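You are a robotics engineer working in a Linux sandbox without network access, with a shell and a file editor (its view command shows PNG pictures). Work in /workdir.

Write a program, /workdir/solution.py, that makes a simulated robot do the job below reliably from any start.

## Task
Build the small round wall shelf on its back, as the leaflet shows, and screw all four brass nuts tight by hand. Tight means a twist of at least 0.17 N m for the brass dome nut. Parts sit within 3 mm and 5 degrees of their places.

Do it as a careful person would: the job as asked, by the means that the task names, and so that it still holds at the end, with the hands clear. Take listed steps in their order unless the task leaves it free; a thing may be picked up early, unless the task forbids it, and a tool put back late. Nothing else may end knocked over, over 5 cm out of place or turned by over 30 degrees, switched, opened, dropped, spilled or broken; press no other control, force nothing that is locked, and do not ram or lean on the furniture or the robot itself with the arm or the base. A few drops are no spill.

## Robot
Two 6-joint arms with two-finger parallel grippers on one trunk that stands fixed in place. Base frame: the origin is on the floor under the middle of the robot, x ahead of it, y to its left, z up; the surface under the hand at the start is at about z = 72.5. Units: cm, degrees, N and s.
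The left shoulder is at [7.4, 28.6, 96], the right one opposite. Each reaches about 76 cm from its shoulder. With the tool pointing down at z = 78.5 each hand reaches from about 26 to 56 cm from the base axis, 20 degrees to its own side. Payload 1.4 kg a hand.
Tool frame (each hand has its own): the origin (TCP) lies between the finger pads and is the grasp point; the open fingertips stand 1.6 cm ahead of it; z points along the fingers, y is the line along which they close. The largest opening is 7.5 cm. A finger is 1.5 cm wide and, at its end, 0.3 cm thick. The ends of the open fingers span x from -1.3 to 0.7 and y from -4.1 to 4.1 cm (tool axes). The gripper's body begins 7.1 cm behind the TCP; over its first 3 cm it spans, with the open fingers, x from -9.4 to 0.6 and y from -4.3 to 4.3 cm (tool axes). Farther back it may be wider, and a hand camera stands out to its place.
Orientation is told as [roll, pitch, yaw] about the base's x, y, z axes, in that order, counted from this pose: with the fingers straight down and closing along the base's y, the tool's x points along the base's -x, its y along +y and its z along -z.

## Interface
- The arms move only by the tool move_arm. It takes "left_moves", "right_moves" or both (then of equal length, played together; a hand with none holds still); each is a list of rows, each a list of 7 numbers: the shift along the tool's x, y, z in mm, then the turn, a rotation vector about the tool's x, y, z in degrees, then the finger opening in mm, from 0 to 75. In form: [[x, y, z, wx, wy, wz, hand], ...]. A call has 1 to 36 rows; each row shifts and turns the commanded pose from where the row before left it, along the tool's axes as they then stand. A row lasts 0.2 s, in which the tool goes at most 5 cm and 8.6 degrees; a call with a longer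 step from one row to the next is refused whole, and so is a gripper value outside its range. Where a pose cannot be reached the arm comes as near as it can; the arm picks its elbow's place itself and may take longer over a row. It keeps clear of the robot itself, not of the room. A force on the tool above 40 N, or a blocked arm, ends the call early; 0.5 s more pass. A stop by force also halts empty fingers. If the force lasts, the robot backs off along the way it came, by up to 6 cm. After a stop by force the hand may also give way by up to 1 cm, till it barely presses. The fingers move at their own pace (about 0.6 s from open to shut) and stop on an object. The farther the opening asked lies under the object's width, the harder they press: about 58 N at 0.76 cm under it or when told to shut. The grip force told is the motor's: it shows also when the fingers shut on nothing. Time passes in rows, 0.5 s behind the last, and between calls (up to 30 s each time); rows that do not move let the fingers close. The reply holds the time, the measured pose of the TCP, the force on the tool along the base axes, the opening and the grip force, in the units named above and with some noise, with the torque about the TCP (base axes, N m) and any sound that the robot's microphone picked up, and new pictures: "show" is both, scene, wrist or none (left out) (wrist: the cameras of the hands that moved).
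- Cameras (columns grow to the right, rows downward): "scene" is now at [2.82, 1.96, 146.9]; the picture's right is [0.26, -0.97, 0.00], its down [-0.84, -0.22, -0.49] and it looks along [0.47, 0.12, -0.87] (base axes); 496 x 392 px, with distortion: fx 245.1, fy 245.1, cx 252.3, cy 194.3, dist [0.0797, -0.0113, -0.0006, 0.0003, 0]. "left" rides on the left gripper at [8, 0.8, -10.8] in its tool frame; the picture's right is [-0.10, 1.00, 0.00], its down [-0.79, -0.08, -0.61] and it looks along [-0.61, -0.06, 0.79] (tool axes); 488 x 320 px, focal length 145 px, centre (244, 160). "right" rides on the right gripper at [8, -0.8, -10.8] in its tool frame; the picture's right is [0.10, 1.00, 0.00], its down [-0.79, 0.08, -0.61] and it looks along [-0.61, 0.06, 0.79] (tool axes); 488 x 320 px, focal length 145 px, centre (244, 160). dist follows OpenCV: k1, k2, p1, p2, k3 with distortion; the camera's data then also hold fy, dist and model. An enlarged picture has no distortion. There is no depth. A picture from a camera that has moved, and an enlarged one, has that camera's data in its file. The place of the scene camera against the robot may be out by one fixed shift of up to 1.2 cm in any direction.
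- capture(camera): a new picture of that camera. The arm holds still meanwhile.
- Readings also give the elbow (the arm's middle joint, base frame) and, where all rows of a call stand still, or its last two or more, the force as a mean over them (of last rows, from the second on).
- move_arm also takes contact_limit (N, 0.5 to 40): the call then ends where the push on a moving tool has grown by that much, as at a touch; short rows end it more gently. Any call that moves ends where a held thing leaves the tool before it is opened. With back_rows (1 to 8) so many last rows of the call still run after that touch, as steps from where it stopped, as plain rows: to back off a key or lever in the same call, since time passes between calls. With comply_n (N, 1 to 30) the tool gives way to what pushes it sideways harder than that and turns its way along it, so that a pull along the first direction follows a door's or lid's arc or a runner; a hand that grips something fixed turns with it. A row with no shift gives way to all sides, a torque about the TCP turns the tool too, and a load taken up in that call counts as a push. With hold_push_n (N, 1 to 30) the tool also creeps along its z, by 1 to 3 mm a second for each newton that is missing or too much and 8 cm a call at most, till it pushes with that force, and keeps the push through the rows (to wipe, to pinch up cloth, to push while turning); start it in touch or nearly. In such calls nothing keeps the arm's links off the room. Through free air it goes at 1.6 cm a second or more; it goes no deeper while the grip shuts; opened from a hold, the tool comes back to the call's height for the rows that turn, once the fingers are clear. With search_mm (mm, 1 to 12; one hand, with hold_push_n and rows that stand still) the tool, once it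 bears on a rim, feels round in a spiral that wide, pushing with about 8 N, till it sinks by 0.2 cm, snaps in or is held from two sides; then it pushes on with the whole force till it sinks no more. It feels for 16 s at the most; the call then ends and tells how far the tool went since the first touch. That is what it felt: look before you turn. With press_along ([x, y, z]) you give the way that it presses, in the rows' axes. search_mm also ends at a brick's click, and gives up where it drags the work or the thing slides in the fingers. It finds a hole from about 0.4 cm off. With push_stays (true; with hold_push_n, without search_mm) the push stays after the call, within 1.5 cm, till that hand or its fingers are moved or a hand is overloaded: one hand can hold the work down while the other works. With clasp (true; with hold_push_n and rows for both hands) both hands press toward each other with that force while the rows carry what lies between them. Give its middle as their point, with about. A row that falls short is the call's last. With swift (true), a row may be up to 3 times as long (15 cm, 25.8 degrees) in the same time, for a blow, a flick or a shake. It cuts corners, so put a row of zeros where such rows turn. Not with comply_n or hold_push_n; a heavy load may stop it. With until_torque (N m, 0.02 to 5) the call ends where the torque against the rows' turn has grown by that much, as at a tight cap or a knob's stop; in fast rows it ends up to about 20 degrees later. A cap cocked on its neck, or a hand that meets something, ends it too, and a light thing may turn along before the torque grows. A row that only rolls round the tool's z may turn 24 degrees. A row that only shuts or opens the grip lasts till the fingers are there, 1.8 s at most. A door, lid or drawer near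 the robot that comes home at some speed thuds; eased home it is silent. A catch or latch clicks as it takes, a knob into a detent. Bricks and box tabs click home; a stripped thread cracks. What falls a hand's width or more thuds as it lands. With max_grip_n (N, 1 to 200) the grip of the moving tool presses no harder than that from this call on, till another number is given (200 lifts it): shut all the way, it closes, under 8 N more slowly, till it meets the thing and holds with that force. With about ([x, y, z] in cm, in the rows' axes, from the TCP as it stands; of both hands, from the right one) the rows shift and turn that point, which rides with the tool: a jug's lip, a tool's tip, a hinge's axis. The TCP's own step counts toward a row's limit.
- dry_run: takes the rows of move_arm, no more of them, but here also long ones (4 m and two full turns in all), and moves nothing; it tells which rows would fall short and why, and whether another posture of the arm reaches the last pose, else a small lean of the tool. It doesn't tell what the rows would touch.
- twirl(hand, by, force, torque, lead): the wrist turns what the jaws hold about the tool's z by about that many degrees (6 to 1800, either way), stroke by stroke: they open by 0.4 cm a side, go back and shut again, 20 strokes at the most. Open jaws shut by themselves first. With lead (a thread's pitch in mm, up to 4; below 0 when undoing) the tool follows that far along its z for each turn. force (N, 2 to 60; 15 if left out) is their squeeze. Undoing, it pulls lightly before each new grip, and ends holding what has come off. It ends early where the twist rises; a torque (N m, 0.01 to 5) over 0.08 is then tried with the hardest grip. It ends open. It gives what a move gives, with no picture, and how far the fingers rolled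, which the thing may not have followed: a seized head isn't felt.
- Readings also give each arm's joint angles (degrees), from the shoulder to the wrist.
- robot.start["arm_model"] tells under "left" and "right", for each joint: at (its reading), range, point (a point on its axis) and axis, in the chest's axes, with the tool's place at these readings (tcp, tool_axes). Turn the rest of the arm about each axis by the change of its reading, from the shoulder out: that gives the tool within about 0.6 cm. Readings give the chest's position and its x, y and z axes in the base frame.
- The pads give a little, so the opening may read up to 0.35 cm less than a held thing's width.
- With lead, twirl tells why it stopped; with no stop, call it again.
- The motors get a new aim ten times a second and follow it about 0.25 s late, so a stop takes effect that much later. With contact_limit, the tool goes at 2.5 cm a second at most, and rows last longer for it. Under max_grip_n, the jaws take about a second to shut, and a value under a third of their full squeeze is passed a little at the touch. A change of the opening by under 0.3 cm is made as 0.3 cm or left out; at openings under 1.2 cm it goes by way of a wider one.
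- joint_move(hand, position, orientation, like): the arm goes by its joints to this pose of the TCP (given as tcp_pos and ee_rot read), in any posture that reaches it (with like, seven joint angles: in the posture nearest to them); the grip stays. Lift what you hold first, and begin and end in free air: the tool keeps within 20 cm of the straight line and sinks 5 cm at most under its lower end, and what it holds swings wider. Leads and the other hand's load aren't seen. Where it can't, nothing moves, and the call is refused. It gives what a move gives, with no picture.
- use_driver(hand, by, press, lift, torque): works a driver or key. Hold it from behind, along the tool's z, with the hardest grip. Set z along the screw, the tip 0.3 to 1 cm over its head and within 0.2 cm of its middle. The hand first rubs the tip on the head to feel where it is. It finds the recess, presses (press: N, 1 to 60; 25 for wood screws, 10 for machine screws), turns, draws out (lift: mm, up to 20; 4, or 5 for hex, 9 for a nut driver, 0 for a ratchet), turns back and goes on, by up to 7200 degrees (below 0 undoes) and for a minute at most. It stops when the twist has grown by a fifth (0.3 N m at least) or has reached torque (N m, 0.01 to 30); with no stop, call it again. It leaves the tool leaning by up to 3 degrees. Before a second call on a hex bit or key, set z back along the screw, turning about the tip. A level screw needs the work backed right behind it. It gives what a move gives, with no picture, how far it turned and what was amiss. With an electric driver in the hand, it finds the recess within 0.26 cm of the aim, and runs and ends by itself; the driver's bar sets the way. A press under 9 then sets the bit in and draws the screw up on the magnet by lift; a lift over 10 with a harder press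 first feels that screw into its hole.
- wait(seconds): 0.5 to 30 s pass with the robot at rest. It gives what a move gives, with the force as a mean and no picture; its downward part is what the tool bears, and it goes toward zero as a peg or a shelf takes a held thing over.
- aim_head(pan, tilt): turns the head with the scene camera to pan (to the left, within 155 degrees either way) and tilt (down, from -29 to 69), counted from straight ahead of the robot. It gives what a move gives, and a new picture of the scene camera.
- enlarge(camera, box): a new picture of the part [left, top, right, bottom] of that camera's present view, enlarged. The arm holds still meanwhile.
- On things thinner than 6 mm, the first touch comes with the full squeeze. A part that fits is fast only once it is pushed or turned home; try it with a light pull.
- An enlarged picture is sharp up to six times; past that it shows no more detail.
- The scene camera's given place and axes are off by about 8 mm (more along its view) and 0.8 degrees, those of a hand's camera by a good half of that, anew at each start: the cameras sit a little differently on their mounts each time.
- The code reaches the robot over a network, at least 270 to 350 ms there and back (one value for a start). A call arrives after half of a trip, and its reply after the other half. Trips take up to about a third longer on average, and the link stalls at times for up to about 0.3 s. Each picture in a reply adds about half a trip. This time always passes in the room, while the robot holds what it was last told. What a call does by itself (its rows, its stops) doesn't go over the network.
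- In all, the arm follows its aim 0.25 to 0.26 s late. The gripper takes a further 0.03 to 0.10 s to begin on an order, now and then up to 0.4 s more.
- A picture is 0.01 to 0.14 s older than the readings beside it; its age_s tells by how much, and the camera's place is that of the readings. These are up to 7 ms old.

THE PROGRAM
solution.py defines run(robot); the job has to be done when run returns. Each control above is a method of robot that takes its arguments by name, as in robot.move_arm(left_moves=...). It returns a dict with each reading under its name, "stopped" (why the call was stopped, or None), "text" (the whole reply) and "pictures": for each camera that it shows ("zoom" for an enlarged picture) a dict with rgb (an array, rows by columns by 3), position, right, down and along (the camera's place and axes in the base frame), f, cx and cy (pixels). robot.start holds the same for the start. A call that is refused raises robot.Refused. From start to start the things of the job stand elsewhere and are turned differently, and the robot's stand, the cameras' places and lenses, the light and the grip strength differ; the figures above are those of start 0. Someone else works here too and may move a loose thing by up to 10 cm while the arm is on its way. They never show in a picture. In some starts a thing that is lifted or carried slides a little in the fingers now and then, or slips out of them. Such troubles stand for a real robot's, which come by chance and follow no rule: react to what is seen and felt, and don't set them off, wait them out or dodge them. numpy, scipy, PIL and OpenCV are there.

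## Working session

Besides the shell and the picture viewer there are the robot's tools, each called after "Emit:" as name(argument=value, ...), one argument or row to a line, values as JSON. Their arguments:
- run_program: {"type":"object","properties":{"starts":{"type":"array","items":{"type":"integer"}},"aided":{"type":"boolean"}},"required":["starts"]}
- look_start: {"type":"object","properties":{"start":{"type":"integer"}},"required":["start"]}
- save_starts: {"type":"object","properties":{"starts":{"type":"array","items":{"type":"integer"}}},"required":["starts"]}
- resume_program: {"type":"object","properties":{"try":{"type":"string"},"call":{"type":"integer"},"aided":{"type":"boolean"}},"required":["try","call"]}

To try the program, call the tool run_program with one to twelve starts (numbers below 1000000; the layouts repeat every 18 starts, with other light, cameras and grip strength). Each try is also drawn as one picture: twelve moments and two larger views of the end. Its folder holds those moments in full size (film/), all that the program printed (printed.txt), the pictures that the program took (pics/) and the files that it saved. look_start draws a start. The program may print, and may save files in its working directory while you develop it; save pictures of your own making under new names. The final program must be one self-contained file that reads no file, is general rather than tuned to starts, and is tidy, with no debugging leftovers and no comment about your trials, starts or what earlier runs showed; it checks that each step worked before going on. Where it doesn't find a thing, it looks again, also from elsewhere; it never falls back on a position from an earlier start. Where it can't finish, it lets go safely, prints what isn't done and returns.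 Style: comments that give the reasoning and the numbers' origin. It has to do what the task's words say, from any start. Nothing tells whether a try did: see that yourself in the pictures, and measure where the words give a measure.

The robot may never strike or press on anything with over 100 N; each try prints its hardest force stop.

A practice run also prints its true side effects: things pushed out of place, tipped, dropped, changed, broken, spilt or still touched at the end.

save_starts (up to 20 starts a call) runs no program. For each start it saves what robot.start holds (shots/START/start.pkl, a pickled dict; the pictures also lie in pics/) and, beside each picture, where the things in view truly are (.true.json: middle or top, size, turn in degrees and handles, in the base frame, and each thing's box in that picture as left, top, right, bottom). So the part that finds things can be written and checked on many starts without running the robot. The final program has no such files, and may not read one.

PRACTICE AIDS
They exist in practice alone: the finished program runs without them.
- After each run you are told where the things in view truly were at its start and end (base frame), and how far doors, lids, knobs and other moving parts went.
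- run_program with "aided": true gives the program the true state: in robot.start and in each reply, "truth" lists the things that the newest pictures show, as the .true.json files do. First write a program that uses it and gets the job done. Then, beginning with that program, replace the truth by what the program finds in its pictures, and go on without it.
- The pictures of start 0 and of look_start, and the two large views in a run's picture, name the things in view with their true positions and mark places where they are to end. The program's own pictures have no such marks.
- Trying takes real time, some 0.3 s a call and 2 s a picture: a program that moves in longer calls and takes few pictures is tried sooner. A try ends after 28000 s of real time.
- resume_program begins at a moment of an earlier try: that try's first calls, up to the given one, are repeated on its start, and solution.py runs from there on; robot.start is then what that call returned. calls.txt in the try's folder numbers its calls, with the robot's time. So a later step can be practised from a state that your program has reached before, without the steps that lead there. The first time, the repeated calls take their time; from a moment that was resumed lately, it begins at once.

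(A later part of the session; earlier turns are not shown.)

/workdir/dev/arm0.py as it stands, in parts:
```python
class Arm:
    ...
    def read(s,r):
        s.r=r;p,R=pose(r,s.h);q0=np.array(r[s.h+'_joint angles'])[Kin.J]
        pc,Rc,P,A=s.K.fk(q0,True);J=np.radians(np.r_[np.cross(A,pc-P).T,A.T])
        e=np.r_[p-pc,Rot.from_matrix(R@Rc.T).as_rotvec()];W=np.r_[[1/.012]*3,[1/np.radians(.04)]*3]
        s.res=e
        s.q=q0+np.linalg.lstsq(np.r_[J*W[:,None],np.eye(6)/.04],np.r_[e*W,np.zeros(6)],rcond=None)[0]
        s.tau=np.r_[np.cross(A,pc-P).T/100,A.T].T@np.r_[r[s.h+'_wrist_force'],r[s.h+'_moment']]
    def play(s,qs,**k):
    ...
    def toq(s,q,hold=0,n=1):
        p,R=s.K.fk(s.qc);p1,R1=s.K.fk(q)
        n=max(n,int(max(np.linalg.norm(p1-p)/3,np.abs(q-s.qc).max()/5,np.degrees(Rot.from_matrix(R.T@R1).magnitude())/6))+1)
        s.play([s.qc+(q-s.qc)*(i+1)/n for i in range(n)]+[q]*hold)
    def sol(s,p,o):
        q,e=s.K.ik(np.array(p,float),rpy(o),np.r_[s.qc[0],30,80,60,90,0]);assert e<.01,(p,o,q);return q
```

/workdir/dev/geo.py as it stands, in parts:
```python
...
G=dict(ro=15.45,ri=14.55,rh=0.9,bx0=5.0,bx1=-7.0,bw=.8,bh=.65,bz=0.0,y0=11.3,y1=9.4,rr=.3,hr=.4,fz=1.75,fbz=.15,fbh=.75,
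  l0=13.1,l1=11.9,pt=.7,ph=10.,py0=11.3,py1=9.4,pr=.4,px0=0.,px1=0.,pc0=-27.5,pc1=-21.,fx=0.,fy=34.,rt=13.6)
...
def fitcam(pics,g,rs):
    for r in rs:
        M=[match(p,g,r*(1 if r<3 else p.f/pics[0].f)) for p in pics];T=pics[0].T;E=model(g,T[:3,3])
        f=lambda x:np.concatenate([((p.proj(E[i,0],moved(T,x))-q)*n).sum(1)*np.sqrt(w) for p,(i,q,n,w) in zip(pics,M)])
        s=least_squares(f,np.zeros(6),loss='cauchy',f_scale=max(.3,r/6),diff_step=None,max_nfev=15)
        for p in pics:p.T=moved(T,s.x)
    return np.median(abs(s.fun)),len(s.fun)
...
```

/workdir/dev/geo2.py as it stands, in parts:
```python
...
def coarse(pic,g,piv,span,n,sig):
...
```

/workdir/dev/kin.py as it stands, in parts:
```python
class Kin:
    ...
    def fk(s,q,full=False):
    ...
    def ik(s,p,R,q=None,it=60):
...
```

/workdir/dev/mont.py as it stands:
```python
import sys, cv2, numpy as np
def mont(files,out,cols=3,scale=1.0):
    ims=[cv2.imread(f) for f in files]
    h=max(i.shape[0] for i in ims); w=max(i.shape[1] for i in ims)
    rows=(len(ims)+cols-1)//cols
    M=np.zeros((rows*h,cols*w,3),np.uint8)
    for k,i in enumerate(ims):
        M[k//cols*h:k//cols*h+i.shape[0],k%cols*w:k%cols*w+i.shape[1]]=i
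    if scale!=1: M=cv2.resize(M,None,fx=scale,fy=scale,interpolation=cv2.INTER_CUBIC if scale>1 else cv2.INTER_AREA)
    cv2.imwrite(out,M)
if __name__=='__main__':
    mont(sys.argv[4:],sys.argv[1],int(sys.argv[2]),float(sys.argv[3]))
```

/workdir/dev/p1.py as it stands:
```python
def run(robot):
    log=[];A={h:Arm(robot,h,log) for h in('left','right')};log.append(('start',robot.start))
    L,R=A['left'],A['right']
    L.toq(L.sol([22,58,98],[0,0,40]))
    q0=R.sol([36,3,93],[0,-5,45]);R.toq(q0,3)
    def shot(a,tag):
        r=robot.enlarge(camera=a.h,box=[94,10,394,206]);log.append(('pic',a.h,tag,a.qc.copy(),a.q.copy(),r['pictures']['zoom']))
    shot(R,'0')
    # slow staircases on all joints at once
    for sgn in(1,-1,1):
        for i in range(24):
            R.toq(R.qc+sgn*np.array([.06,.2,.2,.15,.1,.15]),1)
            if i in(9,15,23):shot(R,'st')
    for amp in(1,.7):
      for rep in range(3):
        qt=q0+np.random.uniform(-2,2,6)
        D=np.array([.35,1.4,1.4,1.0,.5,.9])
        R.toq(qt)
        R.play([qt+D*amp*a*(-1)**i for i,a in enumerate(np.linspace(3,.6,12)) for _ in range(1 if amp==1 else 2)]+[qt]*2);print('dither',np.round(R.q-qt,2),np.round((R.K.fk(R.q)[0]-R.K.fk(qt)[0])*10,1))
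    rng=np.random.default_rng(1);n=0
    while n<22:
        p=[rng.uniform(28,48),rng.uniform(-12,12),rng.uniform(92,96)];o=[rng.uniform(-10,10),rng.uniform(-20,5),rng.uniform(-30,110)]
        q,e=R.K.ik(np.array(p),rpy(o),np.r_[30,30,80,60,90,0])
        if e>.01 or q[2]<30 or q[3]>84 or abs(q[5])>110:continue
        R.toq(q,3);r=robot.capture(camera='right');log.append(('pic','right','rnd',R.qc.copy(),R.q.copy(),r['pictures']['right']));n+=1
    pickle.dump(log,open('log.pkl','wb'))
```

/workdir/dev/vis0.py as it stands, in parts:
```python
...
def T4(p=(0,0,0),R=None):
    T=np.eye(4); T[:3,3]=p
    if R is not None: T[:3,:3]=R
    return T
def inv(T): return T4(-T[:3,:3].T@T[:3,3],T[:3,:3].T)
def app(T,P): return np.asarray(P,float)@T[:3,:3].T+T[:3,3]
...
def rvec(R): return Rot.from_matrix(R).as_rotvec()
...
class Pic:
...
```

```bash
cd /workdir; python3 - <<'E'
s=open('dev/p1.py').read()
s=s.replace("def run(robot):\n    log=[];","log=[]\ndef run(robot):\n    try: run2(robot)\n    finally: pickle.dump(log,open('log.pkl','wb'))\ndef run2(robot):\n    ")
s=s.replace("R.play([qt+D*amp*a*(-1)**i for i,a in enumerate(np.linspace(3,.6,12)) for _ in range(1 if amp==1 else 2)]+[qt]*2)","R.play([qt+D*[1,1,-1,1,1,1]*a*(-1)**i for i,a in enumerate(np.linspace(2.2 if amp==1 else 1.6,.6,12)) for _ in range(1 if amp==1 else 2)]+[qt]*2,swift=True)")
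open('dev/p1.py','w').write(s)
E
cat dev/base.py dev/kin.py dev/arm0.py dev/p1.py > solution.py
```

```text
(no output)
```

Emit:
run_program(
  starts=[0],
)

```text
start 0: the program ran to its end; ended at 229 s after 140 calls; force stops 0; side effects: none; picture: runs/008_start0/film.png
truly, at the start (base frame, cm): front hoop middle [45.5, 43.0, 75.6], turned -90.0 degrees; long drilled plank middle [45.5, -18.5, 78.4], turned 180.0 degrees; short drilled plank middle [45.5, -12.0, 78.4], turned 180.0 degrees; white spacer middle [32.6, -21.6, 73.9], turned 126.0 degrees; white spacer middle [55.9, -26.4, 73.9], turned 21.0 degrees; white spacer middle [61.1, -24.9, 73.9], turned -155.0 degrees; white spacer middle [46.6, -22.1, 73.9], turned 16.0 degrees; brass dome nut middle [37.8, -23.6, 74.2], turned 25.0 degrees; brass dome nut middle [42.0, -30.5, 74.2], turned 90.0 degrees; brass dome nut middle [49.0, -30.5, 74.2], turned 90.0 degrees; brass dome nut middle [56.0, -30.5, 74.2], turned 90.0 degrees; back hoop middle [45.5, 9.0, 80.2], turned -90.0 degrees; hoop shelf job board middle [45.5, 13.0, 74.0], turned -90.0 degrees
truly, at the end (base frame, cm): front hoop middle [45.5, 43.0, 75.6], turned -90.0 degrees; long drilled plank middle [45.5, -18.5, 78.4], turned 180.0 degrees; short drilled plank middle [45.5, -12.0, 78.4], turned 180.0 degrees; white spacer middle [32.6, -21.6, 73.9], turned 126.0 degrees; brass dome nut middle [42.0, -30.5, 74.2], turned 90.0 degrees; brass dome nut middle [49.0, -30.5, 74.2], turned 90.0 degrees; brass dome nut middle [56.0, -30.5, 74.2], turned 90.0 degrees; back hoop middle [45.5, 9.0, 80.2], turned -90.0 degrees; hoop shelf job board middle [45.5, 13.0, 74.0], turned -90.0 degrees; orange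 t-shirt middle [76.8, 2.4, 75.7], its own corners (two of the hem, then the upper outer ends) [[68.9, 2.0, 72.6], [76.1, 2.8, 72.6], [81.7, -7.4, 72.6], [71.3, 10.1, 72.6]], the middle of its top edge [85.2, 0.2, 73.0], 21% lying open
dither [-0.07  0.78  1.09 -0.29  0.4   0.19] [ -0.8  -3.3 -10.4]
dither [ 0.12  0.22  0.85 -0.31  0.34  0.03] [-1.3 -1.3 -5.2]
dither [-0.04  0.08  0.44 -0.02  0.29  0.01] [-0.1 -1.9 -2.4]
dither [-0.04 -0.09  0.62 -0.38 -0.06 -0.03] [-0.2 -0.5 -1.9]
dither [ 0.05  0.17  0.57 -0.44  0.23 -0.01] [ 0.1 -0.3 -3.7]
dither [ 0.    0.25  1.11 -0.27  0.06 -0.2 ] [-2.  -2.6 -6. ]
```

```bash
cd /workdir; python3 - <<'E'
import pickle,numpy as np
np.set_printoptions(precision=2,suppress=True,linewidth=200)
L=pickle.load(open('runs/008_start0/log.pkl','rb'))
M=[l for l in L if l[0]=='mv' and l[1]=='right']
qc=np.array([m[2] for m in M]);q=np.array([m[3] for m in M]);tau=np.array([m[4] for m in M]);res=np.array([m[5] for m in M])
print('res',res.std(0)*[10,10,10,57,57,57],res.mean(0)*[10,10,10,57,57,57])
for i in range(0,50,1):print(i,q[i]-q[0],qc[i]-q[i])
for j in range(6):
    e=(qc-q)[:,j];c=np.polyfit(e,tau[:,j],1);print(j,c[0]*57.3,c[1],np.std(tau[:,j]-np.polyval(c,e))/c[0])
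E
```

```text
res [0.23 0.23 0.28 0.05 0.05 0.05] [-0.01  0.03 -0.12 -0.02  0.01 -0.01]
0 [0. 0. 0. 0. 0. 0.] [-0.04  1.16 -1.    0.68  0.57 -0.54]
1 [ 0.04  0.4  -0.5   0.5   0.03 -0.03] [-0.03  0.95 -0.29  0.33  0.63 -0.36]
2 [ 0.05  0.42 -0.57  0.43  0.05  0.02] [ 0.03  1.13 -0.03  0.54  0.72 -0.26]
3 [ 0.11  0.61 -0.46  0.56  0.33  0.01] [ 0.03  1.15  0.06  0.57  0.54 -0.1 ]
4 [ 0.17  0.65 -0.5   0.55  0.54 -0.02] [0.03 1.3  0.3  0.73 0.43 0.08]
5 [ 0.13  0.68 -0.51  0.59  0.54  0.02] [0.12 1.47 0.51 0.84 0.53 0.19]
6 [ 0.16  0.76 -0.18  0.58  0.52  0.03] [0.15 1.6  0.38 1.   0.64 0.33]
7 [ 0.24  1.21 -0.1   0.87  0.65  0.07] [0.14 1.34 0.51 0.86 0.62 0.43]
8 [0.25 1.77 0.63 1.41 0.74 0.08] [ 0.19  0.98 -0.03  0.47  0.63  0.58]
9 [0.26 1.79 1.1  1.4  0.84 0.09] [ 0.23  1.17 -0.3   0.63  0.62  0.72]
10 [0.28 1.84 1.04 1.41 0.94 0.2 ] [ 0.28  1.32 -0.04  0.77  0.62  0.76]
11 [0.29 1.88 1.08 1.5  1.08 0.4 ] [0.32 1.48 0.12 0.83 0.58 0.71]
12 [0.31 1.92 1.13 1.53 1.03 0.52] [0.36 1.64 0.27 0.95 0.74 0.74]
13 [0.36 2.89 1.21 2.11 1.14 0.68] [0.38 0.86 0.39 0.52 0.73 0.72]
14 [0.37 2.9  1.22 2.11 1.24 0.99] [0.42 1.05 0.58 0.67 0.73 0.57]
15 [0.4  2.94 1.34 2.12 1.22 1.01] [0.45 1.22 0.66 0.81 0.85 0.7 ]
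16 [0.52 2.97 1.56 2.18 1.45 1.02] [0.4  1.38 0.64 0.9  0.71 0.84]
17 [0.6  3.27 1.68 2.42 1.53 1.31] [0.37 1.28 0.72 0.81 0.74 0.7 ]
18 [0.6  3.71 1.9  2.91 1.54 1.56] [0.43 1.05 0.7  0.47 0.82 0.6 ]
19 [0.64 3.71 1.98 2.89 1.64 1.53] [0.45 1.24 0.82 0.64 0.83 0.78]
20 [0.79 3.79 2.7  2.94 1.89 1.9 ] [0.36 1.37 0.3  0.74 0.68 0.56]
21 [0.81 3.79 2.79 2.9  1.98 1.91] [0.4  1.56 0.41 0.93 0.69 0.7 ]
22 [0.89 4.11 3.11 3.1  2.14 2.19] [0.39 1.45 0.29 0.88 0.62 0.57]
23 [1.04 4.66 3.04 3.51 2.23 2.22] [0.29 1.09 0.56 0.61 0.63 0.69]
24 [1.03 4.7  3.11 3.52 2.23 2.32] [0.36 1.26 0.69 0.76 0.74 0.74]
25 [1.07 4.79 3.09 3.59 2.34 2.28] [0.26 0.97 0.51 0.54 0.52 0.63]
26 [1.09 4.76 3.12 3.58 2.39 2.29] [0.19 0.79 0.28 0.4  0.38 0.47]
27 [1.08 4.76 3.11 3.57 2.39 2.29] [0.13 0.6  0.09 0.26 0.28 0.32]
28 [1.03 4.72 3.22 3.51 2.34 2.26] [ 0.12  0.44 -0.22  0.17  0.23  0.19]
29 [1.01 4.71 3.2  3.51 2.33 2.3 ] [ 0.09  0.24 -0.4   0.02  0.14  0.01]
30 [0.99 4.71 3.13 3.52 2.34 2.29] [ 0.04  0.04 -0.53 -0.14  0.03 -0.13]
31 [0.99 4.71 2.98 3.46 2.34 2.24] [-0.01 -0.15 -0.57 -0.23 -0.08 -0.23]
32 [0.93 4.66 2.92 3.47 2.34 2.22] [-0.02 -0.31 -0.72 -0.39 -0.18 -0.36]
33 [0.92 4.65 2.83 3.48 2.35 2.21] [-0.07 -0.5  -0.82 -0.55 -0.29 -0.5 ]
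34 [0.83 4.62 2.33 3.44 2.32 2.22] [-0.03 -0.67 -0.53 -0.66 -0.36 -0.66]
35 [0.8  4.6  2.3  3.41 2.34 2.2 ] [-0.07 -0.85 -0.7  -0.78 -0.47 -0.79]
36 [0.79 4.57 2.1  3.13 2.28 1.7 ] [-0.11 -1.01 -0.7  -0.65 -0.51 -0.44]
37 [0.74 4.55 2.13 2.98 2.27 1.73] [-0.12 -1.19 -0.93 -0.65 -0.61 -0.62]
38 [0.71 4.54 2.02 2.41 2.26 1.71] [-0.15 -1.39 -1.02 -0.23 -0.69 -0.75]
39 [0.65 4.49 1.53 2.45 1.94 1.53] [-0.15 -1.54 -0.73 -0.42 -0.48 -0.72]
40 [0.67 4.42 0.71 2.41 1.98 1.49] [-0.23 -1.67 -0.1  -0.53 -0.62 -0.83]
41 [0.63 4.45 0.61 2.29 1.97 1.43] [-0.26 -1.89 -0.21 -0.56 -0.71 -0.92]
42 [0.61 4.39 0.69 2.21 1.64 0.71] [-0.29 -2.03 -0.48 -0.63 -0.47 -0.35]
43 [0.58 4.34 0.72 2.21 1.54 0.75] [-0.33 -2.18 -0.72 -0.79 -0.47 -0.54]
44 [0.56 4.32 0.09 2.18 1.57 0.54] [-0.37 -2.37 -0.29 -0.9  -0.6  -0.48]
45 [0.51 3.52 0.06 1.44 1.41 0.31] [-0.37 -1.77 -0.46 -0.31 -0.55 -0.4 ]
46 [ 0.51  3.5  -0.2   1.5   1.42  0.32] [-0.44 -1.95 -0.4  -0.52 -0.65 -0.56]
47 [ 0.39  3.05 -0.26  1.2   1.24  0.  ] [-0.38 -1.69 -0.53 -0.38 -0.58 -0.4 ]
48 [ 0.35  3.04 -1.58  1.21  1.29 -0.02] [-0.39 -1.88  0.58 -0.53 -0.72 -0.52]
49 [ 0.3   2.84 -0.36  0.95  1.1   0.01] [-0.29 -1.48 -0.44 -0.12 -0.44 -0.4 ]
0 -40.27900933774683 -0.0019742119108249754 -0.38983380801550366
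1 6.0335764774930905 0.13640318016274933 9.682296252313998
2 -88.26010891349264 -0.0019321635828772575 -0.89646491471702
3 62.28751859558175 -0.03673816174443791 1.2929176943730192
4 0.40936329770923235 0.0059149661030817955 16.57408370465502
5 -8.195286942418683 0.007880069186180342 -0.9071420588080462
```

```bash
cd /workdir; cat > dev/cal.py <<'E'
import sys; sys.path.insert(0,'dev')
from geo2 import *
exec(open('dev/kin.py').read())
np.set_printoptions(precision=2,suppress=True,linewidth=200)
G.update(ro=15.44,ri=14.59,rh=.82,bx0=5.01,bw=.76,bh=.82,y0=11.2,y1=9.4,rr=.29,hr=.38,fz=1.77,fbz=0,fbh=.82,py0=11.2,pr=.37)
L=pickle.load(open(sys.argv[1],'rb'));K=Kin(L[0][1],'right');O=np.array([45.5,9,73.4]);D=[]
last=None;hist=[]
for l in L:
    if l[0]=='mv' and l[1]=='right': hist.append(l[3]);qc=l[2]
    if l[0]!='pic':continue
    p=Pic(l[5]);p.hand=True;p.T[:3,3]-=O
    coarse(p,G,app(p.T,[0,-.3,13.4]),6,11,3*p.f/145);e=fitcam([p],G,[8,6,4,3,2,2,1.5]);T=p.T.copy();T[:3,3]+=O
    D.append((l[2],l[3],l[4],p.T0,T,e))
pickle.dump((L[0][1]['arm_model'],D),open('dev/cal.pkl','wb'))
E
python3 dev/cal.py runs/008_start0/log.pkl; cat > dev/cal2.py <<'E'
import sys,pickle; sys.path.insert(0,'dev')
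from vis0 import *
from scipy.optimize import least_squares
exec(open('dev/kin.py').read())
np.set_printoptions(precision=2,suppress=True,linewidth=200)
am,D=pickle.load(open('dev/cal.pkl','rb'));K=Kin({'arm_model':am},'right')
Ms=[inv(T4(*K.fk(d[2])))@d[3] for d in D];M=np.mean(Ms,0);M[:3,:3]=Rot.from_matrix(M[:3,:3]).as_matrix()
print('mount',M,np.std([m[:3,3] for m in Ms],0))
for d in D:
    Tt=d[4]@inv(M);q,e=K.ik(Tt[:3,3],Tt[:3,:3],d[2]);T0=d[3]@inv(M)
    print(d[0],np.round(d[5][0],2),np.round(d[2]),'e',np.round(d[1]-d[2],1),'dq',q-d[2],'dp',Tt[:3,3]-T0[:3,3],'dr',np.degrees(rvec(T0[:3,:3].T@Tt[:3,:3])))
E
python3 dev/cal2.py
```

```text
mount [[  0.1   -0.79  -0.61   8.04]
 [  1.     0.08   0.06  -0.86]
 [  0.    -0.61   0.79 -10.74]
 [  0.     0.     0.     1.  ]] [0.04 0.04 0.02]
0 0.34 [48. 48. 46. 80. 90.  3.] e [-0.   1.2 -1.   0.7  0.6 -0.5] dq [-0.77  0.86 -1.09  3.19  0.33  0.01] dp [-0.2  -1.19 -0.06] dr [0.53 2.91 0.82]
st 0.32 [48. 50. 47. 81. 91.  3.] e [ 0.3  1.3 -0.   0.8  0.6  0.8] dq [-1.12  1.62 -2.58  4.05  0.21 -0.13] dp [ 0.08 -1.27  0.07] dr [0.43 3.08 0.93]
st 0.35 [48. 51. 48. 82. 91.  4.] e [0.4 1.4 0.6 0.9 0.7 0.8] dq [-1.16  2.16 -3.65  4.57  0.32 -0.14] dp [ 0.21 -1.18  0.17] dr [0.45 3.06 0.96]
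st 0.29 [49. 53. 49. 83. 92.  5.] e [0.4 1.3 0.7 0.8 0.7 0.7] dq [-1.18  2.58 -4.46  4.6   0.5  -0.03] dp [ 0.3  -1.1   0.27] dr [0.61 3.11 1.05]
st 0.3 [48. 53. 49. 83. 92.  5.] e [-0.  -0.7 -0.5 -0.7 -0.4 -0.7] dq [-0.93  2.63 -4.31  4.67  0.46  0.01] dp [ 0.13 -1.04  0.16] dr [0.72 3.3  0.85]
st 0.32 [48. 53. 47. 82. 92.  5.] e [-0.2 -1.7 -0.1 -0.5 -0.6 -0.8] dq [-0.73  2.84 -4.56  5.17  0.57  0.07] dp [-0.   -1.    0.06] dr [0.8  3.48 0.67]
st 0.33 [48. 51. 45. 81. 91.  3.] e [-0.4 -1.9  0.6 -0.5 -0.7 -0.5] dq [-0.61  1.6  -2.13  3.94  0.49  0.03] dp [-0.25 -1.13 -0.1 ] dr [0.7  3.39 0.54]
st 0.34 [48. 51. 47. 81. 91.  3.] e [-0.   0.2  0.5  0.8  0.3  0.6] dq [-1.01  1.73 -2.69  4.    0.29 -0.15] dp [ 0.06 -1.17  0.06] dr [0.5  3.05 0.77]
st 0.33 [48. 52. 49. 83. 91.  4.] e [ 0.2  0.9 -0.2  0.4  0.6  0.8] dq [-1.08  2.7  -4.64  5.19  0.43  0.07] dp [ 0.23 -1.1   0.18] dr [0.6  3.25 1.01]
st 0.28 [49. 53. 50. 83. 92.  6.] e [0.3 1.4 0.5 0.8 0.5 0.5] dq [-1.2   2.52 -4.35  4.62  0.41  0.03] dp [ 0.33 -1.11  0.27] dr [0.59 3.07 1.1 ]
rnd 0.37 [53. 43. 59. 66. 98. 25.] e [ 0.2 -1.8  0.5 -0.8  0.6  0.7] dq [-0.94  1.27 -1.33  3.57  0.03 -0.25] dp [-0.09 -1.29 -0.39] dr [1.67 3.22 0.2 ]
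rnd 0.34 [ 47.  18.  92.  65.  86. -59.] e [-0.2 -1.4  0.7 -0.7 -0.5 -0.4] dq [-1.01  1.38 -1.6   4.01  0.71 -0.31] dp [ 0.01 -1.25 -0.04] dr [-2.81  2.54  0.99]
rnd 0.33 [ 36.  32.  71.  79.  84. -63.] e [-0.   1.3 -1.3  0.9 -0.5 -0.4] dq [-0.78  2.67 -4.59  5.3   0.81  0.17] dp [ 0.1  -0.83  0.41] dr [-2.59  2.17  1.31]
rnd 0.37 [ 59.  27.  82.  65.  95. -31.] e [ 0.  -1.6  0.5 -0.5  0.8  0.8] dq [-0.85  1.74 -1.56  4.11  0.77 -0.26] dp [ 0.15 -1.34 -0.25] dr [-1.55  4.15  0.21]
rnd 0.48 [ 37.  35.  63.  75.  86. -37.] e [-0.   1.6 -1.6  0.9 -0.7 -0.7] dq [  1.95  20.89 -46.41  12.57   3.16   3.33] dp [0.48 1.26 2.26] dr [-2.03  8.25  1.68]
rnd 0.35 [ 54.  40.  57.  73.  79. -28.] e [ 0.1  1.9 -2.1 -0.3 -0.8  0.6] dq [-0.86  1.03 -0.95  3.87  0.96 -0.26] dp [ 0.06 -1.55 -0.35] dr [-0.81  3.81  1.32]
rnd 0.23 [34. 25. 82. 75. 82. -3.] e [-0.1 -1.5  0.7  0.9  0.7  0.8] dq [-0.63  2.53 -3.99  4.85  0.37  0.22] dp [-0.04 -0.53  0.46] dr [0.23 3.28 1.23]
rnd 0.34 [29. 23. 86. 72. 85. 18.] e [-0.2 -1.8  0.9 -0.8  0.6  0.9] dq [-0.74  1.81 -2.78  3.99 -0.22 -0.04] dp [-0.24 -0.49  0.38] dr [0.73 2.86 0.97]
rnd 0.31 [48. 26. 79. 59. 84. 11.] e [ 0.1  1.4 -1.8 -0.6 -0.5 -0.8] dq [-0.84  1.55 -2.05  4.41  0.46 -0.27] dp [-0.11 -1.2  -0.28] dr [1.36 3.63 0.98]
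rnd 0.33 [ 41.  48.  44.  77.  91. -58.] e [-0.2  1.6 -1.7  1.1  1.  -0.6] dq [-0.71  5.14 -9.34  8.33  0.27  0.01] dp [-0.08 -0.91 -0.1 ] dr [-3.31  2.49  0.62]
rnd 0.32 [29. 42. 56. 76. 98. 14.] e [-0.2 -1.8  0.4 -0.7  0.7  0.8] dq [-0.49  2.56 -4.36  4.98 -0.51  0.12] dp [-0.49 -0.46  0.12] dr [0.33 3.21 0.12]
rnd 0.3 [ 35.  34.  72.  63. 100.   7.] e [ 0.3 -1.6  0.3 -0.6  0.9 -0.5] dq [-0.98  1.79 -2.7   4.27 -0.5   0.04] dp [-0.32 -0.87 -0.04] dr [0.06 3.5  0.37]
rnd 0.28 [50. 35. 68. 71. 88. 19.] e [ 0.3  1.4 -1.7  1.2 -0.6  0.9] dq [-0.93  2.27 -3.33  4.79  0.65 -0.06] dp [ 0.15 -1.08 -0.02] dr [1.91 3.24 0.99]
rnd 0.33 [ 32.  41.  60.  65.  87. -43.] e [-0.1  1.2 -1.  -1.  -0.4 -0.4] dq [-0.6   2.96 -5.41  6.4   0.36 -0.09] dp [-0.32 -0.9   0.01] dr [-2.32  3.21  0.73]
rnd 0.35 [31. 41. 59. 76. 91. -3.] e [-0.3  0.9 -1.3  1.   0.7  0.7] dq [-0.75  2.16 -3.84  4.63 -0.41 -0.08] dp [-0.29 -0.64  0.22] dr [-0.57  2.94  0.66]
rnd 0.41 [ 45.  13. 101.  55.  92.  -5.] e [ 0.4 -1.2  0.6 -0.9  0.7 -0.5] dq [-0.69  5.84 -6.72  5.86 -0.65  1.05] dp [ 0.45  0.29 -0.31] dr [-0.95  4.93  1.62]
rnd 0.36 [ 40.  43.  57.  70. 101.  50.] e [-0.3  1.8 -2.1  1.3  0.6  1. ] dq [-0.53  2.24 -3.86  4.63 -0.18 -0.08] dp [-0.31 -0.62 -0.09] dr [ 2.27  2.08 -0.15]
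rnd 0.31 [45. 52. 38. 80. 93. 54.] e [ 0.1  1.8 -1.9  1.3 -0.8  0.5] dq [-0.96  3.84 -6.97  6.45  0.21 -0.12] dp [ 0.04 -1.05 -0.15] dr [2.91 1.73 0.63]
rnd 0.38 [ 47.  31.  78.  74.  78. -60.] e [ 0.4 -1.7  0.6 -0.8 -0.5 -0.4] dq [ -0.7    6.38 -10.42   9.19   0.63   1.14] dp [ 0.69 -0.16  0.53] dr [-3.9   3.02  2.87]
rnd 0.39 [ 47.  53.  34.  82.  84. -55.] e [ 0.4  1.5 -1.1  1.   0.5  0.8] dq [ -1.02   5.95 -11.1    5.53   0.63  -0.11] dp [ 0.14 -1.39 -0.21] dr [-2.85  2.97  1.33]
rnd 0.36 [36. 36. 72. 53. 89. 21.] e [-0.2 -1.8  0.7 -1.   0.6  0.9] dq [-0.54  1.25 -1.83  3.93 -0.19 -0.03] dp [-0.57 -0.81 -0.29] dr [1.12 3.13 0.42]
rnd 0.4 [51. 46. 52. 71. 93. 15.] e [-0.   1.7 -1.6  0.9  0.7 -0.7] dq [-0.73  1.96 -2.94  4.62  0.17 -0.09] dp [-0.14 -1.15 -0.21] dr [1.2  3.43 0.46]
```

```bash
cd /workdir; cat > dev/p1.py <<'E'
log=[]
def run(robot):
    try: run2(robot)
    finally: pickle.dump(log,open('log.pkl','wb'))
def run2(robot):
    np.set_printoptions(precision=2,suppress=True,linewidth=200)
    A={h:Arm(robot,h,log) for h in('left','right')};log.append(('start',robot.start))
    L,R=A['left'],A['right']
    L.toq(L.sol([22,58,98],[0,0,40]))
    q0=R.sol([38,-3,92],[0,-5,45]);R.toq(q0,3);p0=R.K.fk(q0)[0]
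    rng=np.random.default_rng(0)
    for name,v,n in(('slow',np.array([.8,-2.5,-1.5,2,1.2,1.5])*1.6,10),('fast',np.array([.8,-2.5,-1.5,2,1.2,1.5])*1.6,3),('ease',np.array([.8,-2.5,-1.5,2,1.2,1.5])*1.6,8)):
        for rep in range(5):
            qt=q0+rng.uniform(-.5,.5,6)
            f=[1-(i+1)/n for i in range(n)]
            if name=='ease':f=[x*x for x in f]
            R.play([R.qc+(qt+v-R.qc)*.5,qt+v,qt+v]+[qt+v*x for x in f]+[qt]*3);a=R.q-qt;pa=(R.K.fk(R.q)[0]-R.K.fk(qt)[0])*10
            R.play([qt]*3);print(name,a,pa,'later',R.q-qt-a)
    for j,amps in((1,[1.6,2,2.4,2.8,3.2]),(2,[1,1.4,1.8,2.2,2.6]),(3,[1,1.4,1.8,2.2,2.6]),(0,[.5,.7,.9,1.1,1.3]),(4,[.8,1.1,1.4,1.7,2]),(5,[1,1.3,1.6,1.9,2.2])):
        for a in amps:
            for sg in(1,-1):
                q=R.q.copy();d=np.zeros(6);d[j]=a*sg
                R.play([q,q+d,q,q]);print('pulse',j,a*sg,R.q-q)
E
cat dev/base.py dev/kin.py dev/arm0.py dev/p1.py > solution.py
```

```text
(no output)
```

Emit:
run_program(
  starts=[0],
)

```text
start 0: the program ran to its end; ended at 184 s after 92 calls; force stops 0; side effects: none; picture: runs/009_start0/film.png
truly, at the start (base frame, cm): front hoop middle [45.5, 43.0, 75.6], turned -90.0 degrees; long drilled plank middle [45.5, -18.5, 78.4], turned 180.0 degrees; short drilled plank middle [45.5, -12.0, 78.4], turned 180.0 degrees; white spacer middle [32.6, -21.6, 73.9], turned 126.0 degrees; white spacer middle [55.9, -26.4, 73.9], turned 21.0 degrees; white spacer middle [61.1, -24.9, 73.9], turned -155.0 degrees; white spacer middle [46.6, -22.1, 73.9], turned 16.0 degrees; brass dome nut middle [37.8, -23.6, 74.2], turned 25.0 degrees; brass dome nut middle [42.0, -30.5, 74.2], turned 90.0 degrees; brass dome nut middle [49.0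, -30.5, 74.2], turned 90.0 degrees; brass dome nut middle [56.0, -30.5, 74.2], turned 90.0 degrees; back hoop middle [45.5, 9.0, 80.2], turned -90.0 degrees; hoop shelf job board middle [45.5, 13.0, 74.0], turned -90.0 degrees
truly, at the end (base frame, cm): front hoop middle [45.5, 43.0, 75.6], turned -90.0 degrees; long drilled plank middle [45.5, -18.5, 78.4], turned 180.0 degrees; short drilled plank middle [45.5, -12.0, 78.4], turned 180.0 degrees; white spacer middle [32.6, -21.6, 73.9], turned 126.0 degrees; white spacer middle [55.9, -26.4, 73.9], turned 21.0 degrees; white spacer middle [61.1, -24.9, 73.9], turned -155.0 degrees; brass dome nut middle [37.8, -23.6, 74.2], turned 25.0 degrees; brass dome nut middle [42.0, -30.5, 74.2], turned 90.0 degrees; brass dome nut middle [49.0, -30.5, 74.2], turned 90.0 degrees; brass dome nut middle [56.0, -30.5, 74.2], turned 90.0 degrees; back hoop middle [45.5, 9.0, 80.2], turned -90.0 degrees; hoop shelf job board middle [45.5, 13.0, 74.0], turned -90.0 degrees; orange t-shirt middle [76.8, 2.4, 75.7], its own corners (two of the hem, then the upper outer ends) [[68.9, 2.0, 72.6], [76.1, 2.8, 72.6], [81.7, -7.4, 72.6], [71.3, 10.1, 72.6]], the middle of its top edge [85.2, 0.2, 73.0], 21% lying open
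se 2 1 [ 0.01 -0.01  0.01  0.01 -0.    0.01]
pulse 2 -1 [ 0.01 -0.    0.    0.   -0.05  0.01]
pulse 2 1.4 [ 0.02  0.02  0.07 -0.02  0.   -0.04]
pulse 2 -1.4 [-0.01  0.   -0.01 -0.01  0.   -0.  ]
pulse 2 1.8 [-0.06  0.01  0.37  0.02  0.02  0.02]
pulse 2 -1.8 [-0.02  0.   -0.01 -0.01  0.01 -0.01]
pulse 2 2.2 [-0.03 -0.01  1.18  0.04 -0.02 -0.02]
pulse 2 -2.2 [ 0.05 -0.   -0.04  0.02  0.    0.02]
pulse 2 2.6 [-0.05  0.02  1.26  0.04 -0.06 -0.03]
pulse 2 -2.6 [ 0.02 -0.   -0.2  -0.06  0.01  0.  ]
pulse 3 1 [0.   0.01 0.01 0.09 0.   0.  ]
pulse 3 -1 [ 0.03 -0.   -0.02 -0.    0.04  0.02]
pulse 3 1.4 [ 0.01 -0.01 -0.02  0.1  -0.05  0.01]
pulse 3 -1.4 [ 0.05 -0.02 -0.   -0.12  0.04 -0.02]
pulse 3 1.8 [-0.    0.03  0.    0.22 -0.04 -0.  ]
pulse 3 -1.8 [ 0.    0.   -0.02 -0.04  0.05  0.  ]
pulse 3 2.2 [-0.01 -0.    0.02  0.41 -0.04 -0.01]
pulse 3 -2.2 [-0.04 -0.01  0.01 -0.15 -0.    0.03]
pulse 3 2.6 [ 0.05  0.03 -0.05  0.57  0.01 -0.02]
pulse 3 -2.6 [ 0.05  0.03 -0.06 -0.27 -0.    0.02]
pulse 0 0.5 [ 0.01 -0.    0.01  0.   -0.    0.  ]
pulse 0 -0.5 [-0.03  0.   -0.   -0.    0.01 -0.02]
pulse 0 0.7 [-0.04 -0.02  0.01 -0.02 -0.02 -0.06]
pulse 0 -0.7 [-0.04  0.    0.04  0.01  0.01  0.07]
pulse 0 0.9 [ 0.04 -0.   -0.02 -0.01 -0.01 -0.07]
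pulse 0 -0.9 [ 0.01  0.   -0.   -0.    0.01  0.05]
pulse 0 1.1 [ 0.11 -0.02 -0.02  0.01  0.01 -0.04]
pulse 0 -1.1 [-0.03  0.03 -0.01  0.01 -0.    0.04]
pulse 0 1.3 [ 0.24  0.01  0.02 -0.    0.01  0.02]
pulse 0 -1.3 [-0.11 -0.   -0.04 -0.01  0.   -0.01]
pulse 4 0.8 [-0.04 -0.    0.    0.   -0.01 -0.02]
pulse 4 -0.8 [-0.03 -0.01 -0.01  0.    0.    0.03]
pulse 4 1.1 [-0.01  0.01  0.01 -0.    0.   -0.  ]
pulse 4 -1.1 [-0.01  0.01 -0.01 -0.01  0.   -0.01]
pulse 4 1.4 [ 0.03  0.02  0.01 -0.02  0.14  0.02]
pulse 4 -1.4 [-0.   -0.   -0.01  0.   -0.15 -0.  ]
pulse 4 1.7 [-0.01  0.01  0.01 -0.01  0.15 -0.  ]
pulse 4 -1.7 [-0.02 -0.    0.    0.   -0.15 -0.01]
pulse 4 2 [-0.01 -0.03  0.01  0.02  0.35 -0.01]
pulse 4 -2 [-0.08  0.01 -0.01 -0.   -0.37 -0.04]
pulse 5 1 [ 0.04 -0.    0.03 -0.03  0.    0.02]
pulse 5 -1 [-0.01  0.   -0.   -0.    0.   -0.01]
pulse 5 1.3 [ 0.   -0.    0.    0.   -0.01  0.05]
pulse 5 -1.3 [ 0.02 -0.    0.    0.    0.   -0.14]
pulse 5 1.6 [ 0.03 -0.    0.    0.    0.    0.16]
pulse 5 -1.6 [ 0.03  0.   -0.01 -0.    0.   -0.14]
pulse 5 1.9 [ 0.02 -0.01 -0.04 -0.   -0.    0.41]
pulse 5 -1.9 [ 0.03  0.01  0.    0.03 -0.01 -0.28]
pulse 5 2.2 [-0.   -0.01 -0.02 -0.03  0.    0.5 ]
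pulse 5 -2.2 [-0.03  0.    0.01  0.    0.   -0.42]
```

```bash
cd /workdir; head -20 runs/009*/printed.txt
```

```text
slow [ 0.39 -1.64 -0.36  0.46  0.7   0.81] [-0.69  1.33 13.18] later [-0.01 -0.    0.06 -0.01  0.   -0.  ]
slow [ 0.45 -1.23 -0.79  0.98  0.89  0.98] [-1.04  1.03 12.11] later [-0.02  0.01  0.01 -0.01 -0.    0.04]
slow [ 0.43 -1.32 -0.27  0.64  0.75  0.66] [-1.6   0.53 10.55] later [-0.01  0.02  0.01 -0.01  0.   -0.01]
slow [ 0.57 -1.5  -0.46  0.59  0.89  0.89] [-1.33  1.87 12.66] later [-0.01 -0.01  0.07 -0.04  0.   -0.  ]
slow [ 0.36 -1.45 -0.21  0.63  0.44  0.59] [-1.85  0.73 11.07] later [-0.03  0.03 -0.02  0.01 -0.01 -0.01]
fast [ 0.39 -1.04 -0.26  0.68  0.66  0.48] [-1.76  0.18  8.59] later [-0.02  0.01  0.   -0.01 -0.02 -0.  ]
fast [ 0.45 -0.98 -0.88  0.72  0.83  0.55] [ 0.14  1.84 10.62] later [-0.01  0.03  0.01  0.02  0.01 -0.  ]
fast [ 0.41 -1.32 -0.33  0.34  0.68  0.78] [-0.6   1.68 10.63] later [-0.    0.02  0.02 -0.01  0.   -0.  ]
fast [ 0.39 -1.13 -0.29  0.4   0.6   0.73] [-0.83  1.46  9.24] later [-0.01  0.01  0.01 -0.    0.   -0.  ]
fast [ 0.33 -1.43 -0.48  0.62  0.79  0.73] [-0.39  0.6  12.13] later [-0.01  0.01  0.01 -0.01  0.   -0.  ]
ease [ 0.32 -1.26 -0.21  0.5   0.58  0.75] [-1.26  0.56  9.89] later [-0.01  0.05 -0.02  0.04  0.   -0.  ]
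ease [ 0.44 -1.3  -0.51  0.55  0.68  0.79] [-0.73  1.81 11.36] later [-0.01  0.01  0.01 -0.01  0.   -0.  ]
ease [ 0.38 -1.23 -0.65  0.65  0.66  0.81] [-0.38  1.6  11.42] later [-0.01  0.04  0.    0.01  0.   -0.  ]
ease [ 0.3  -1.11 -0.39  0.7   0.59  0.74] [-1.2   0.31  9.56] later [-0.01  0.01  0.01 -0.    0.   -0.  ]
ease [ 0.46 -1.18 -0.73  0.84  0.77  0.7 ] [-0.87  1.39 11.48] later [-0.02 -0.01  0.07 -0.04 -0.01 -0.01]
pulse 1 1.6 [ 0.11 -0.03 -0.1   0.12  0.11  0.05]
pulse 1 -1.6 [ 0.07 -0.01  0.01  0.01  0.    0.03]
pulse 1 2 [-0.01  0.02  0.01  0.03  0.01 -0.01]
pulse 1 -2 [ 0.03  0.01 -0.06  0.   -0.01  0.02]
pulse 1 2.4 [-0.01 -0.01  0.06 -0.01  0.   -0.  ]
```

```bash
cd /workdir; cat > dev/p1.py <<'E'
log=[]
def run(robot):
    try: run2(robot)
    finally: pickle.dump(log,open('log.pkl','wb'))
def run2(robot):
    np.set_printoptions(precision=2,suppress=True,linewidth=200)
    A={h:Arm(robot,h,log) for h in('left','right')};log.append(('start',robot.start))
    L,R=A['left'],A['right']
    L.toq(L.sol([22,58,98],[0,0,40]))
    sc=robot.aim_head(pan=-10,tilt=50)['pictures']['scene']
    def szoom(P,half,tag):
        X=np.array([sc['right'],sc['down'],sc['along']])@(P-sc['position']);u=sc['f']*X[:2]/X[2]+[sc['cx'],sc['cy']]
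        r=robot.enlarge(camera='scene',box=[int(u[0]-half),int(u[1]-half*.79),int(u[0]+half),int(u[1]+half*.79)]);log.append(('pic','scene',tag,R.qc.copy(),R.q.copy(),r['pictures']['zoom'],R.r['right_width']))
    def hz(box,tag):
        r=robot.enlarge(camera='right',box=box);log.append(('pic','right',tag,R.qc.copy(),R.q.copy(),r['pictures']['zoom'],R.r['right_width']))
    for o in ([0,-50,0],):
        R.toq(R.sol([45,-25,110],o),2)
    q=R.q.copy();q[5]=-75;q[0]=25;R.toq(q,2);szoom(R.K.fk(R.q)[0]-3*R.K.fk(R.q)[1][:,2],50,'side')
    q[5]=100;R.toq(q,2);szoom(R.K.fk(R.q)[0]-3*R.K.fk(R.q)[1][:,2],60,'side2')
    R.toq(R.sol([20,-58,98],[0,0,-40]),2)
    for w in(75,50,25,0):
        R.w=w;R.play([R.qc]*5);hz([174,120,314,212],'w%d'%w)
    R.w=75
    R.toq(R.sol([40,-20,95],[0,-10,0]));
    R.toq(R.sol([43,0,88],[0,-30,40]),3);hz([200,110,290,170],'rod');hz([94,10,394,206],'rod')
    R.toq(R.sol([40,-20,95],[0,-10,0]));
    R.toq(R.sol([42,-29.8,78.5],[0,-10,0]),3);hz([194,100,294,166],'nut')
    R.toq(R.sol([42,-29.8,75.6],[0,-10,0]),3,6);hz([194,110,294,176],'nut');R.w=0;R.play([R.qc]*6);hz([204,120,284,172],'nut');print(R.r['text'])
    R.toq(R.sol([40,-25,95],[0,-10,0]));R.toq(R.sol([45,-25,110],[0,-50,0]))
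    q=np.array([20,20,70,-30,90,0.]);R.toq(q,2);szoom(R.K.fk(R.q)[0],40,'nutheld');print(R.r['text'])
E
cat dev/base.py dev/kin.py dev/arm0.py dev/p1.py > solution.py
```

```text
(no output)
```

Emit:
run_program(
  starts=[0],
)

```text
start 0: the program crashed; ended at 72 s after 32 calls; force stops 0; side effects: none; picture: runs/010_start0/film.png
truly, at the start (base frame, cm): front hoop middle [45.5, 43.0, 75.6], turned -90.0 degrees; long drilled plank middle [45.5, -18.5, 78.4], turned 180.0 degrees; short drilled plank middle [45.5, -12.0, 78.4], turned 180.0 degrees; white spacer middle [32.6, -21.6, 73.9], turned 126.0 degrees; white spacer middle [55.9, -26.4, 73.9], turned 21.0 degrees; white spacer middle [61.1, -24.9, 73.9], turned -155.0 degrees; white spacer middle [46.6, -22.1, 73.9], turned 16.0 degrees; brass dome nut middle [37.8, -23.6, 74.2], turned 25.0 degrees; brass dome nut middle [42.0, -30.5, 74.2], turned 90.0 degrees; brass dome nut middle [49.0, -30.5, 74.2], turned 90.0 degrees; brass dome nut middle [56.0, -30.5, 74.2], turned 90.0 degrees; back hoop middle [45.5, 9.0, 80.2], turned -90.0 degrees; hoop shelf job board middle [45.5, 13.0, 74.0], turned -90.0 degrees
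truly, at the end (base frame, cm): front hoop middle [45.5, 43.0, 75.6], turned -90.0 degrees; long drilled plank middle [45.5, -18.5, 78.4], turned 180.0 degrees; short drilled plank middle [45.5, -12.0, 78.4], turned 180.0 degrees; white spacer middle [32.6, -21.6, 73.9], turned 126.0 degrees; white spacer middle [55.9, -26.4, 73.9], turned 21.0 degrees; brass dome nut middle [37.8, -23.6, 74.2], turned 25.0 degrees; brass dome nut middle [42.0, -29.9, 74.2], turned 90.0 degrees; brass dome nut middle [49.0, -30.5, 74.2], turned 90.0 degrees; brass dome nut middle [56.0, -30.5, 74.2], turned 90.0 degrees
t: 61.8
left_tcp_pos: [22.03, 58.34, 97.69]
left_ee_rot: [0.7, 0.2, 40.3]
left_wrist_force: [1.1, 2.0, 0.2]
left_mean force: [1.02, 1.39, -0.07]
left_moment: [0.1, -0.01, 0.03]
left_width: 7.49
left_gripper_force: 0.0
left_joint angles: [-57.8, 21.1, 0.0, 80.2, 78.7, 90.7, -17.5]
left_elbow: [12.1, 39.7, 120.6]
right_tcp_pos: [42.78, -29.85, 76.8]
right_ee_rot: [-0.6, -11.5, -0.2]
right_wrist_force: [0.3, 0.3, 5.1]
right_mean force: [0.38, 0.62, 4.33]
right_moment: [-0.04, 0.13, -0.05]
right_width: 0.0
right_gripper_force: 44.7
right_joint angles: [0.5, 35.0, 0.0, 109.4, 24.1, 90.7, 0.6]
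right_elbow: [23.11, -29.9, 117.61]
right joints allow a turn about the tool's z of: [120.0, -120.0]
chest position: [-0.01, 0.02, 96.01]
chest axes: [[1.0, 0.0, 0.0], [0.0, 1.0, 0.0], [0.0, 0.0, 1.0]]
head pan, tilt: [-9.9, 50.1]
Traceback (most recent call last):
  File "solution.py", line 87, in run
    try: run2(robot)
         ~~~~^^^^^^^
  File "solution.py", line 114, in run2
    q=np.array([20,20,70,-30,90,0.]);R.toq(q,2);szoom(R.K.fk(R.q)[0],40,'nutheld');print(R.r['text'])
                                                ~~~~~^^^^^^^^^^^^^^^^^^^^^^^^^^^^^
  File "solution.py", line 97, in szoom
    r=robot.enlarge(camera='scene',box=[int(u[0]-half),int(u[1]-half*.79),int(u[0]+half),int(u[1]+half*.79)]);log.append(('pic','scene',tag,R.qc.copy(),R.q.copy(),r['pictures']['zoom'],R.r['right_width']))
Refused: -19 is not a number from 0 to 392
```

```bash
cd /workdir; python3 dev/mont.py dev/m.png 4 1 runs/010_start0/pics/*zoom.png
```

```text
(no output)
```

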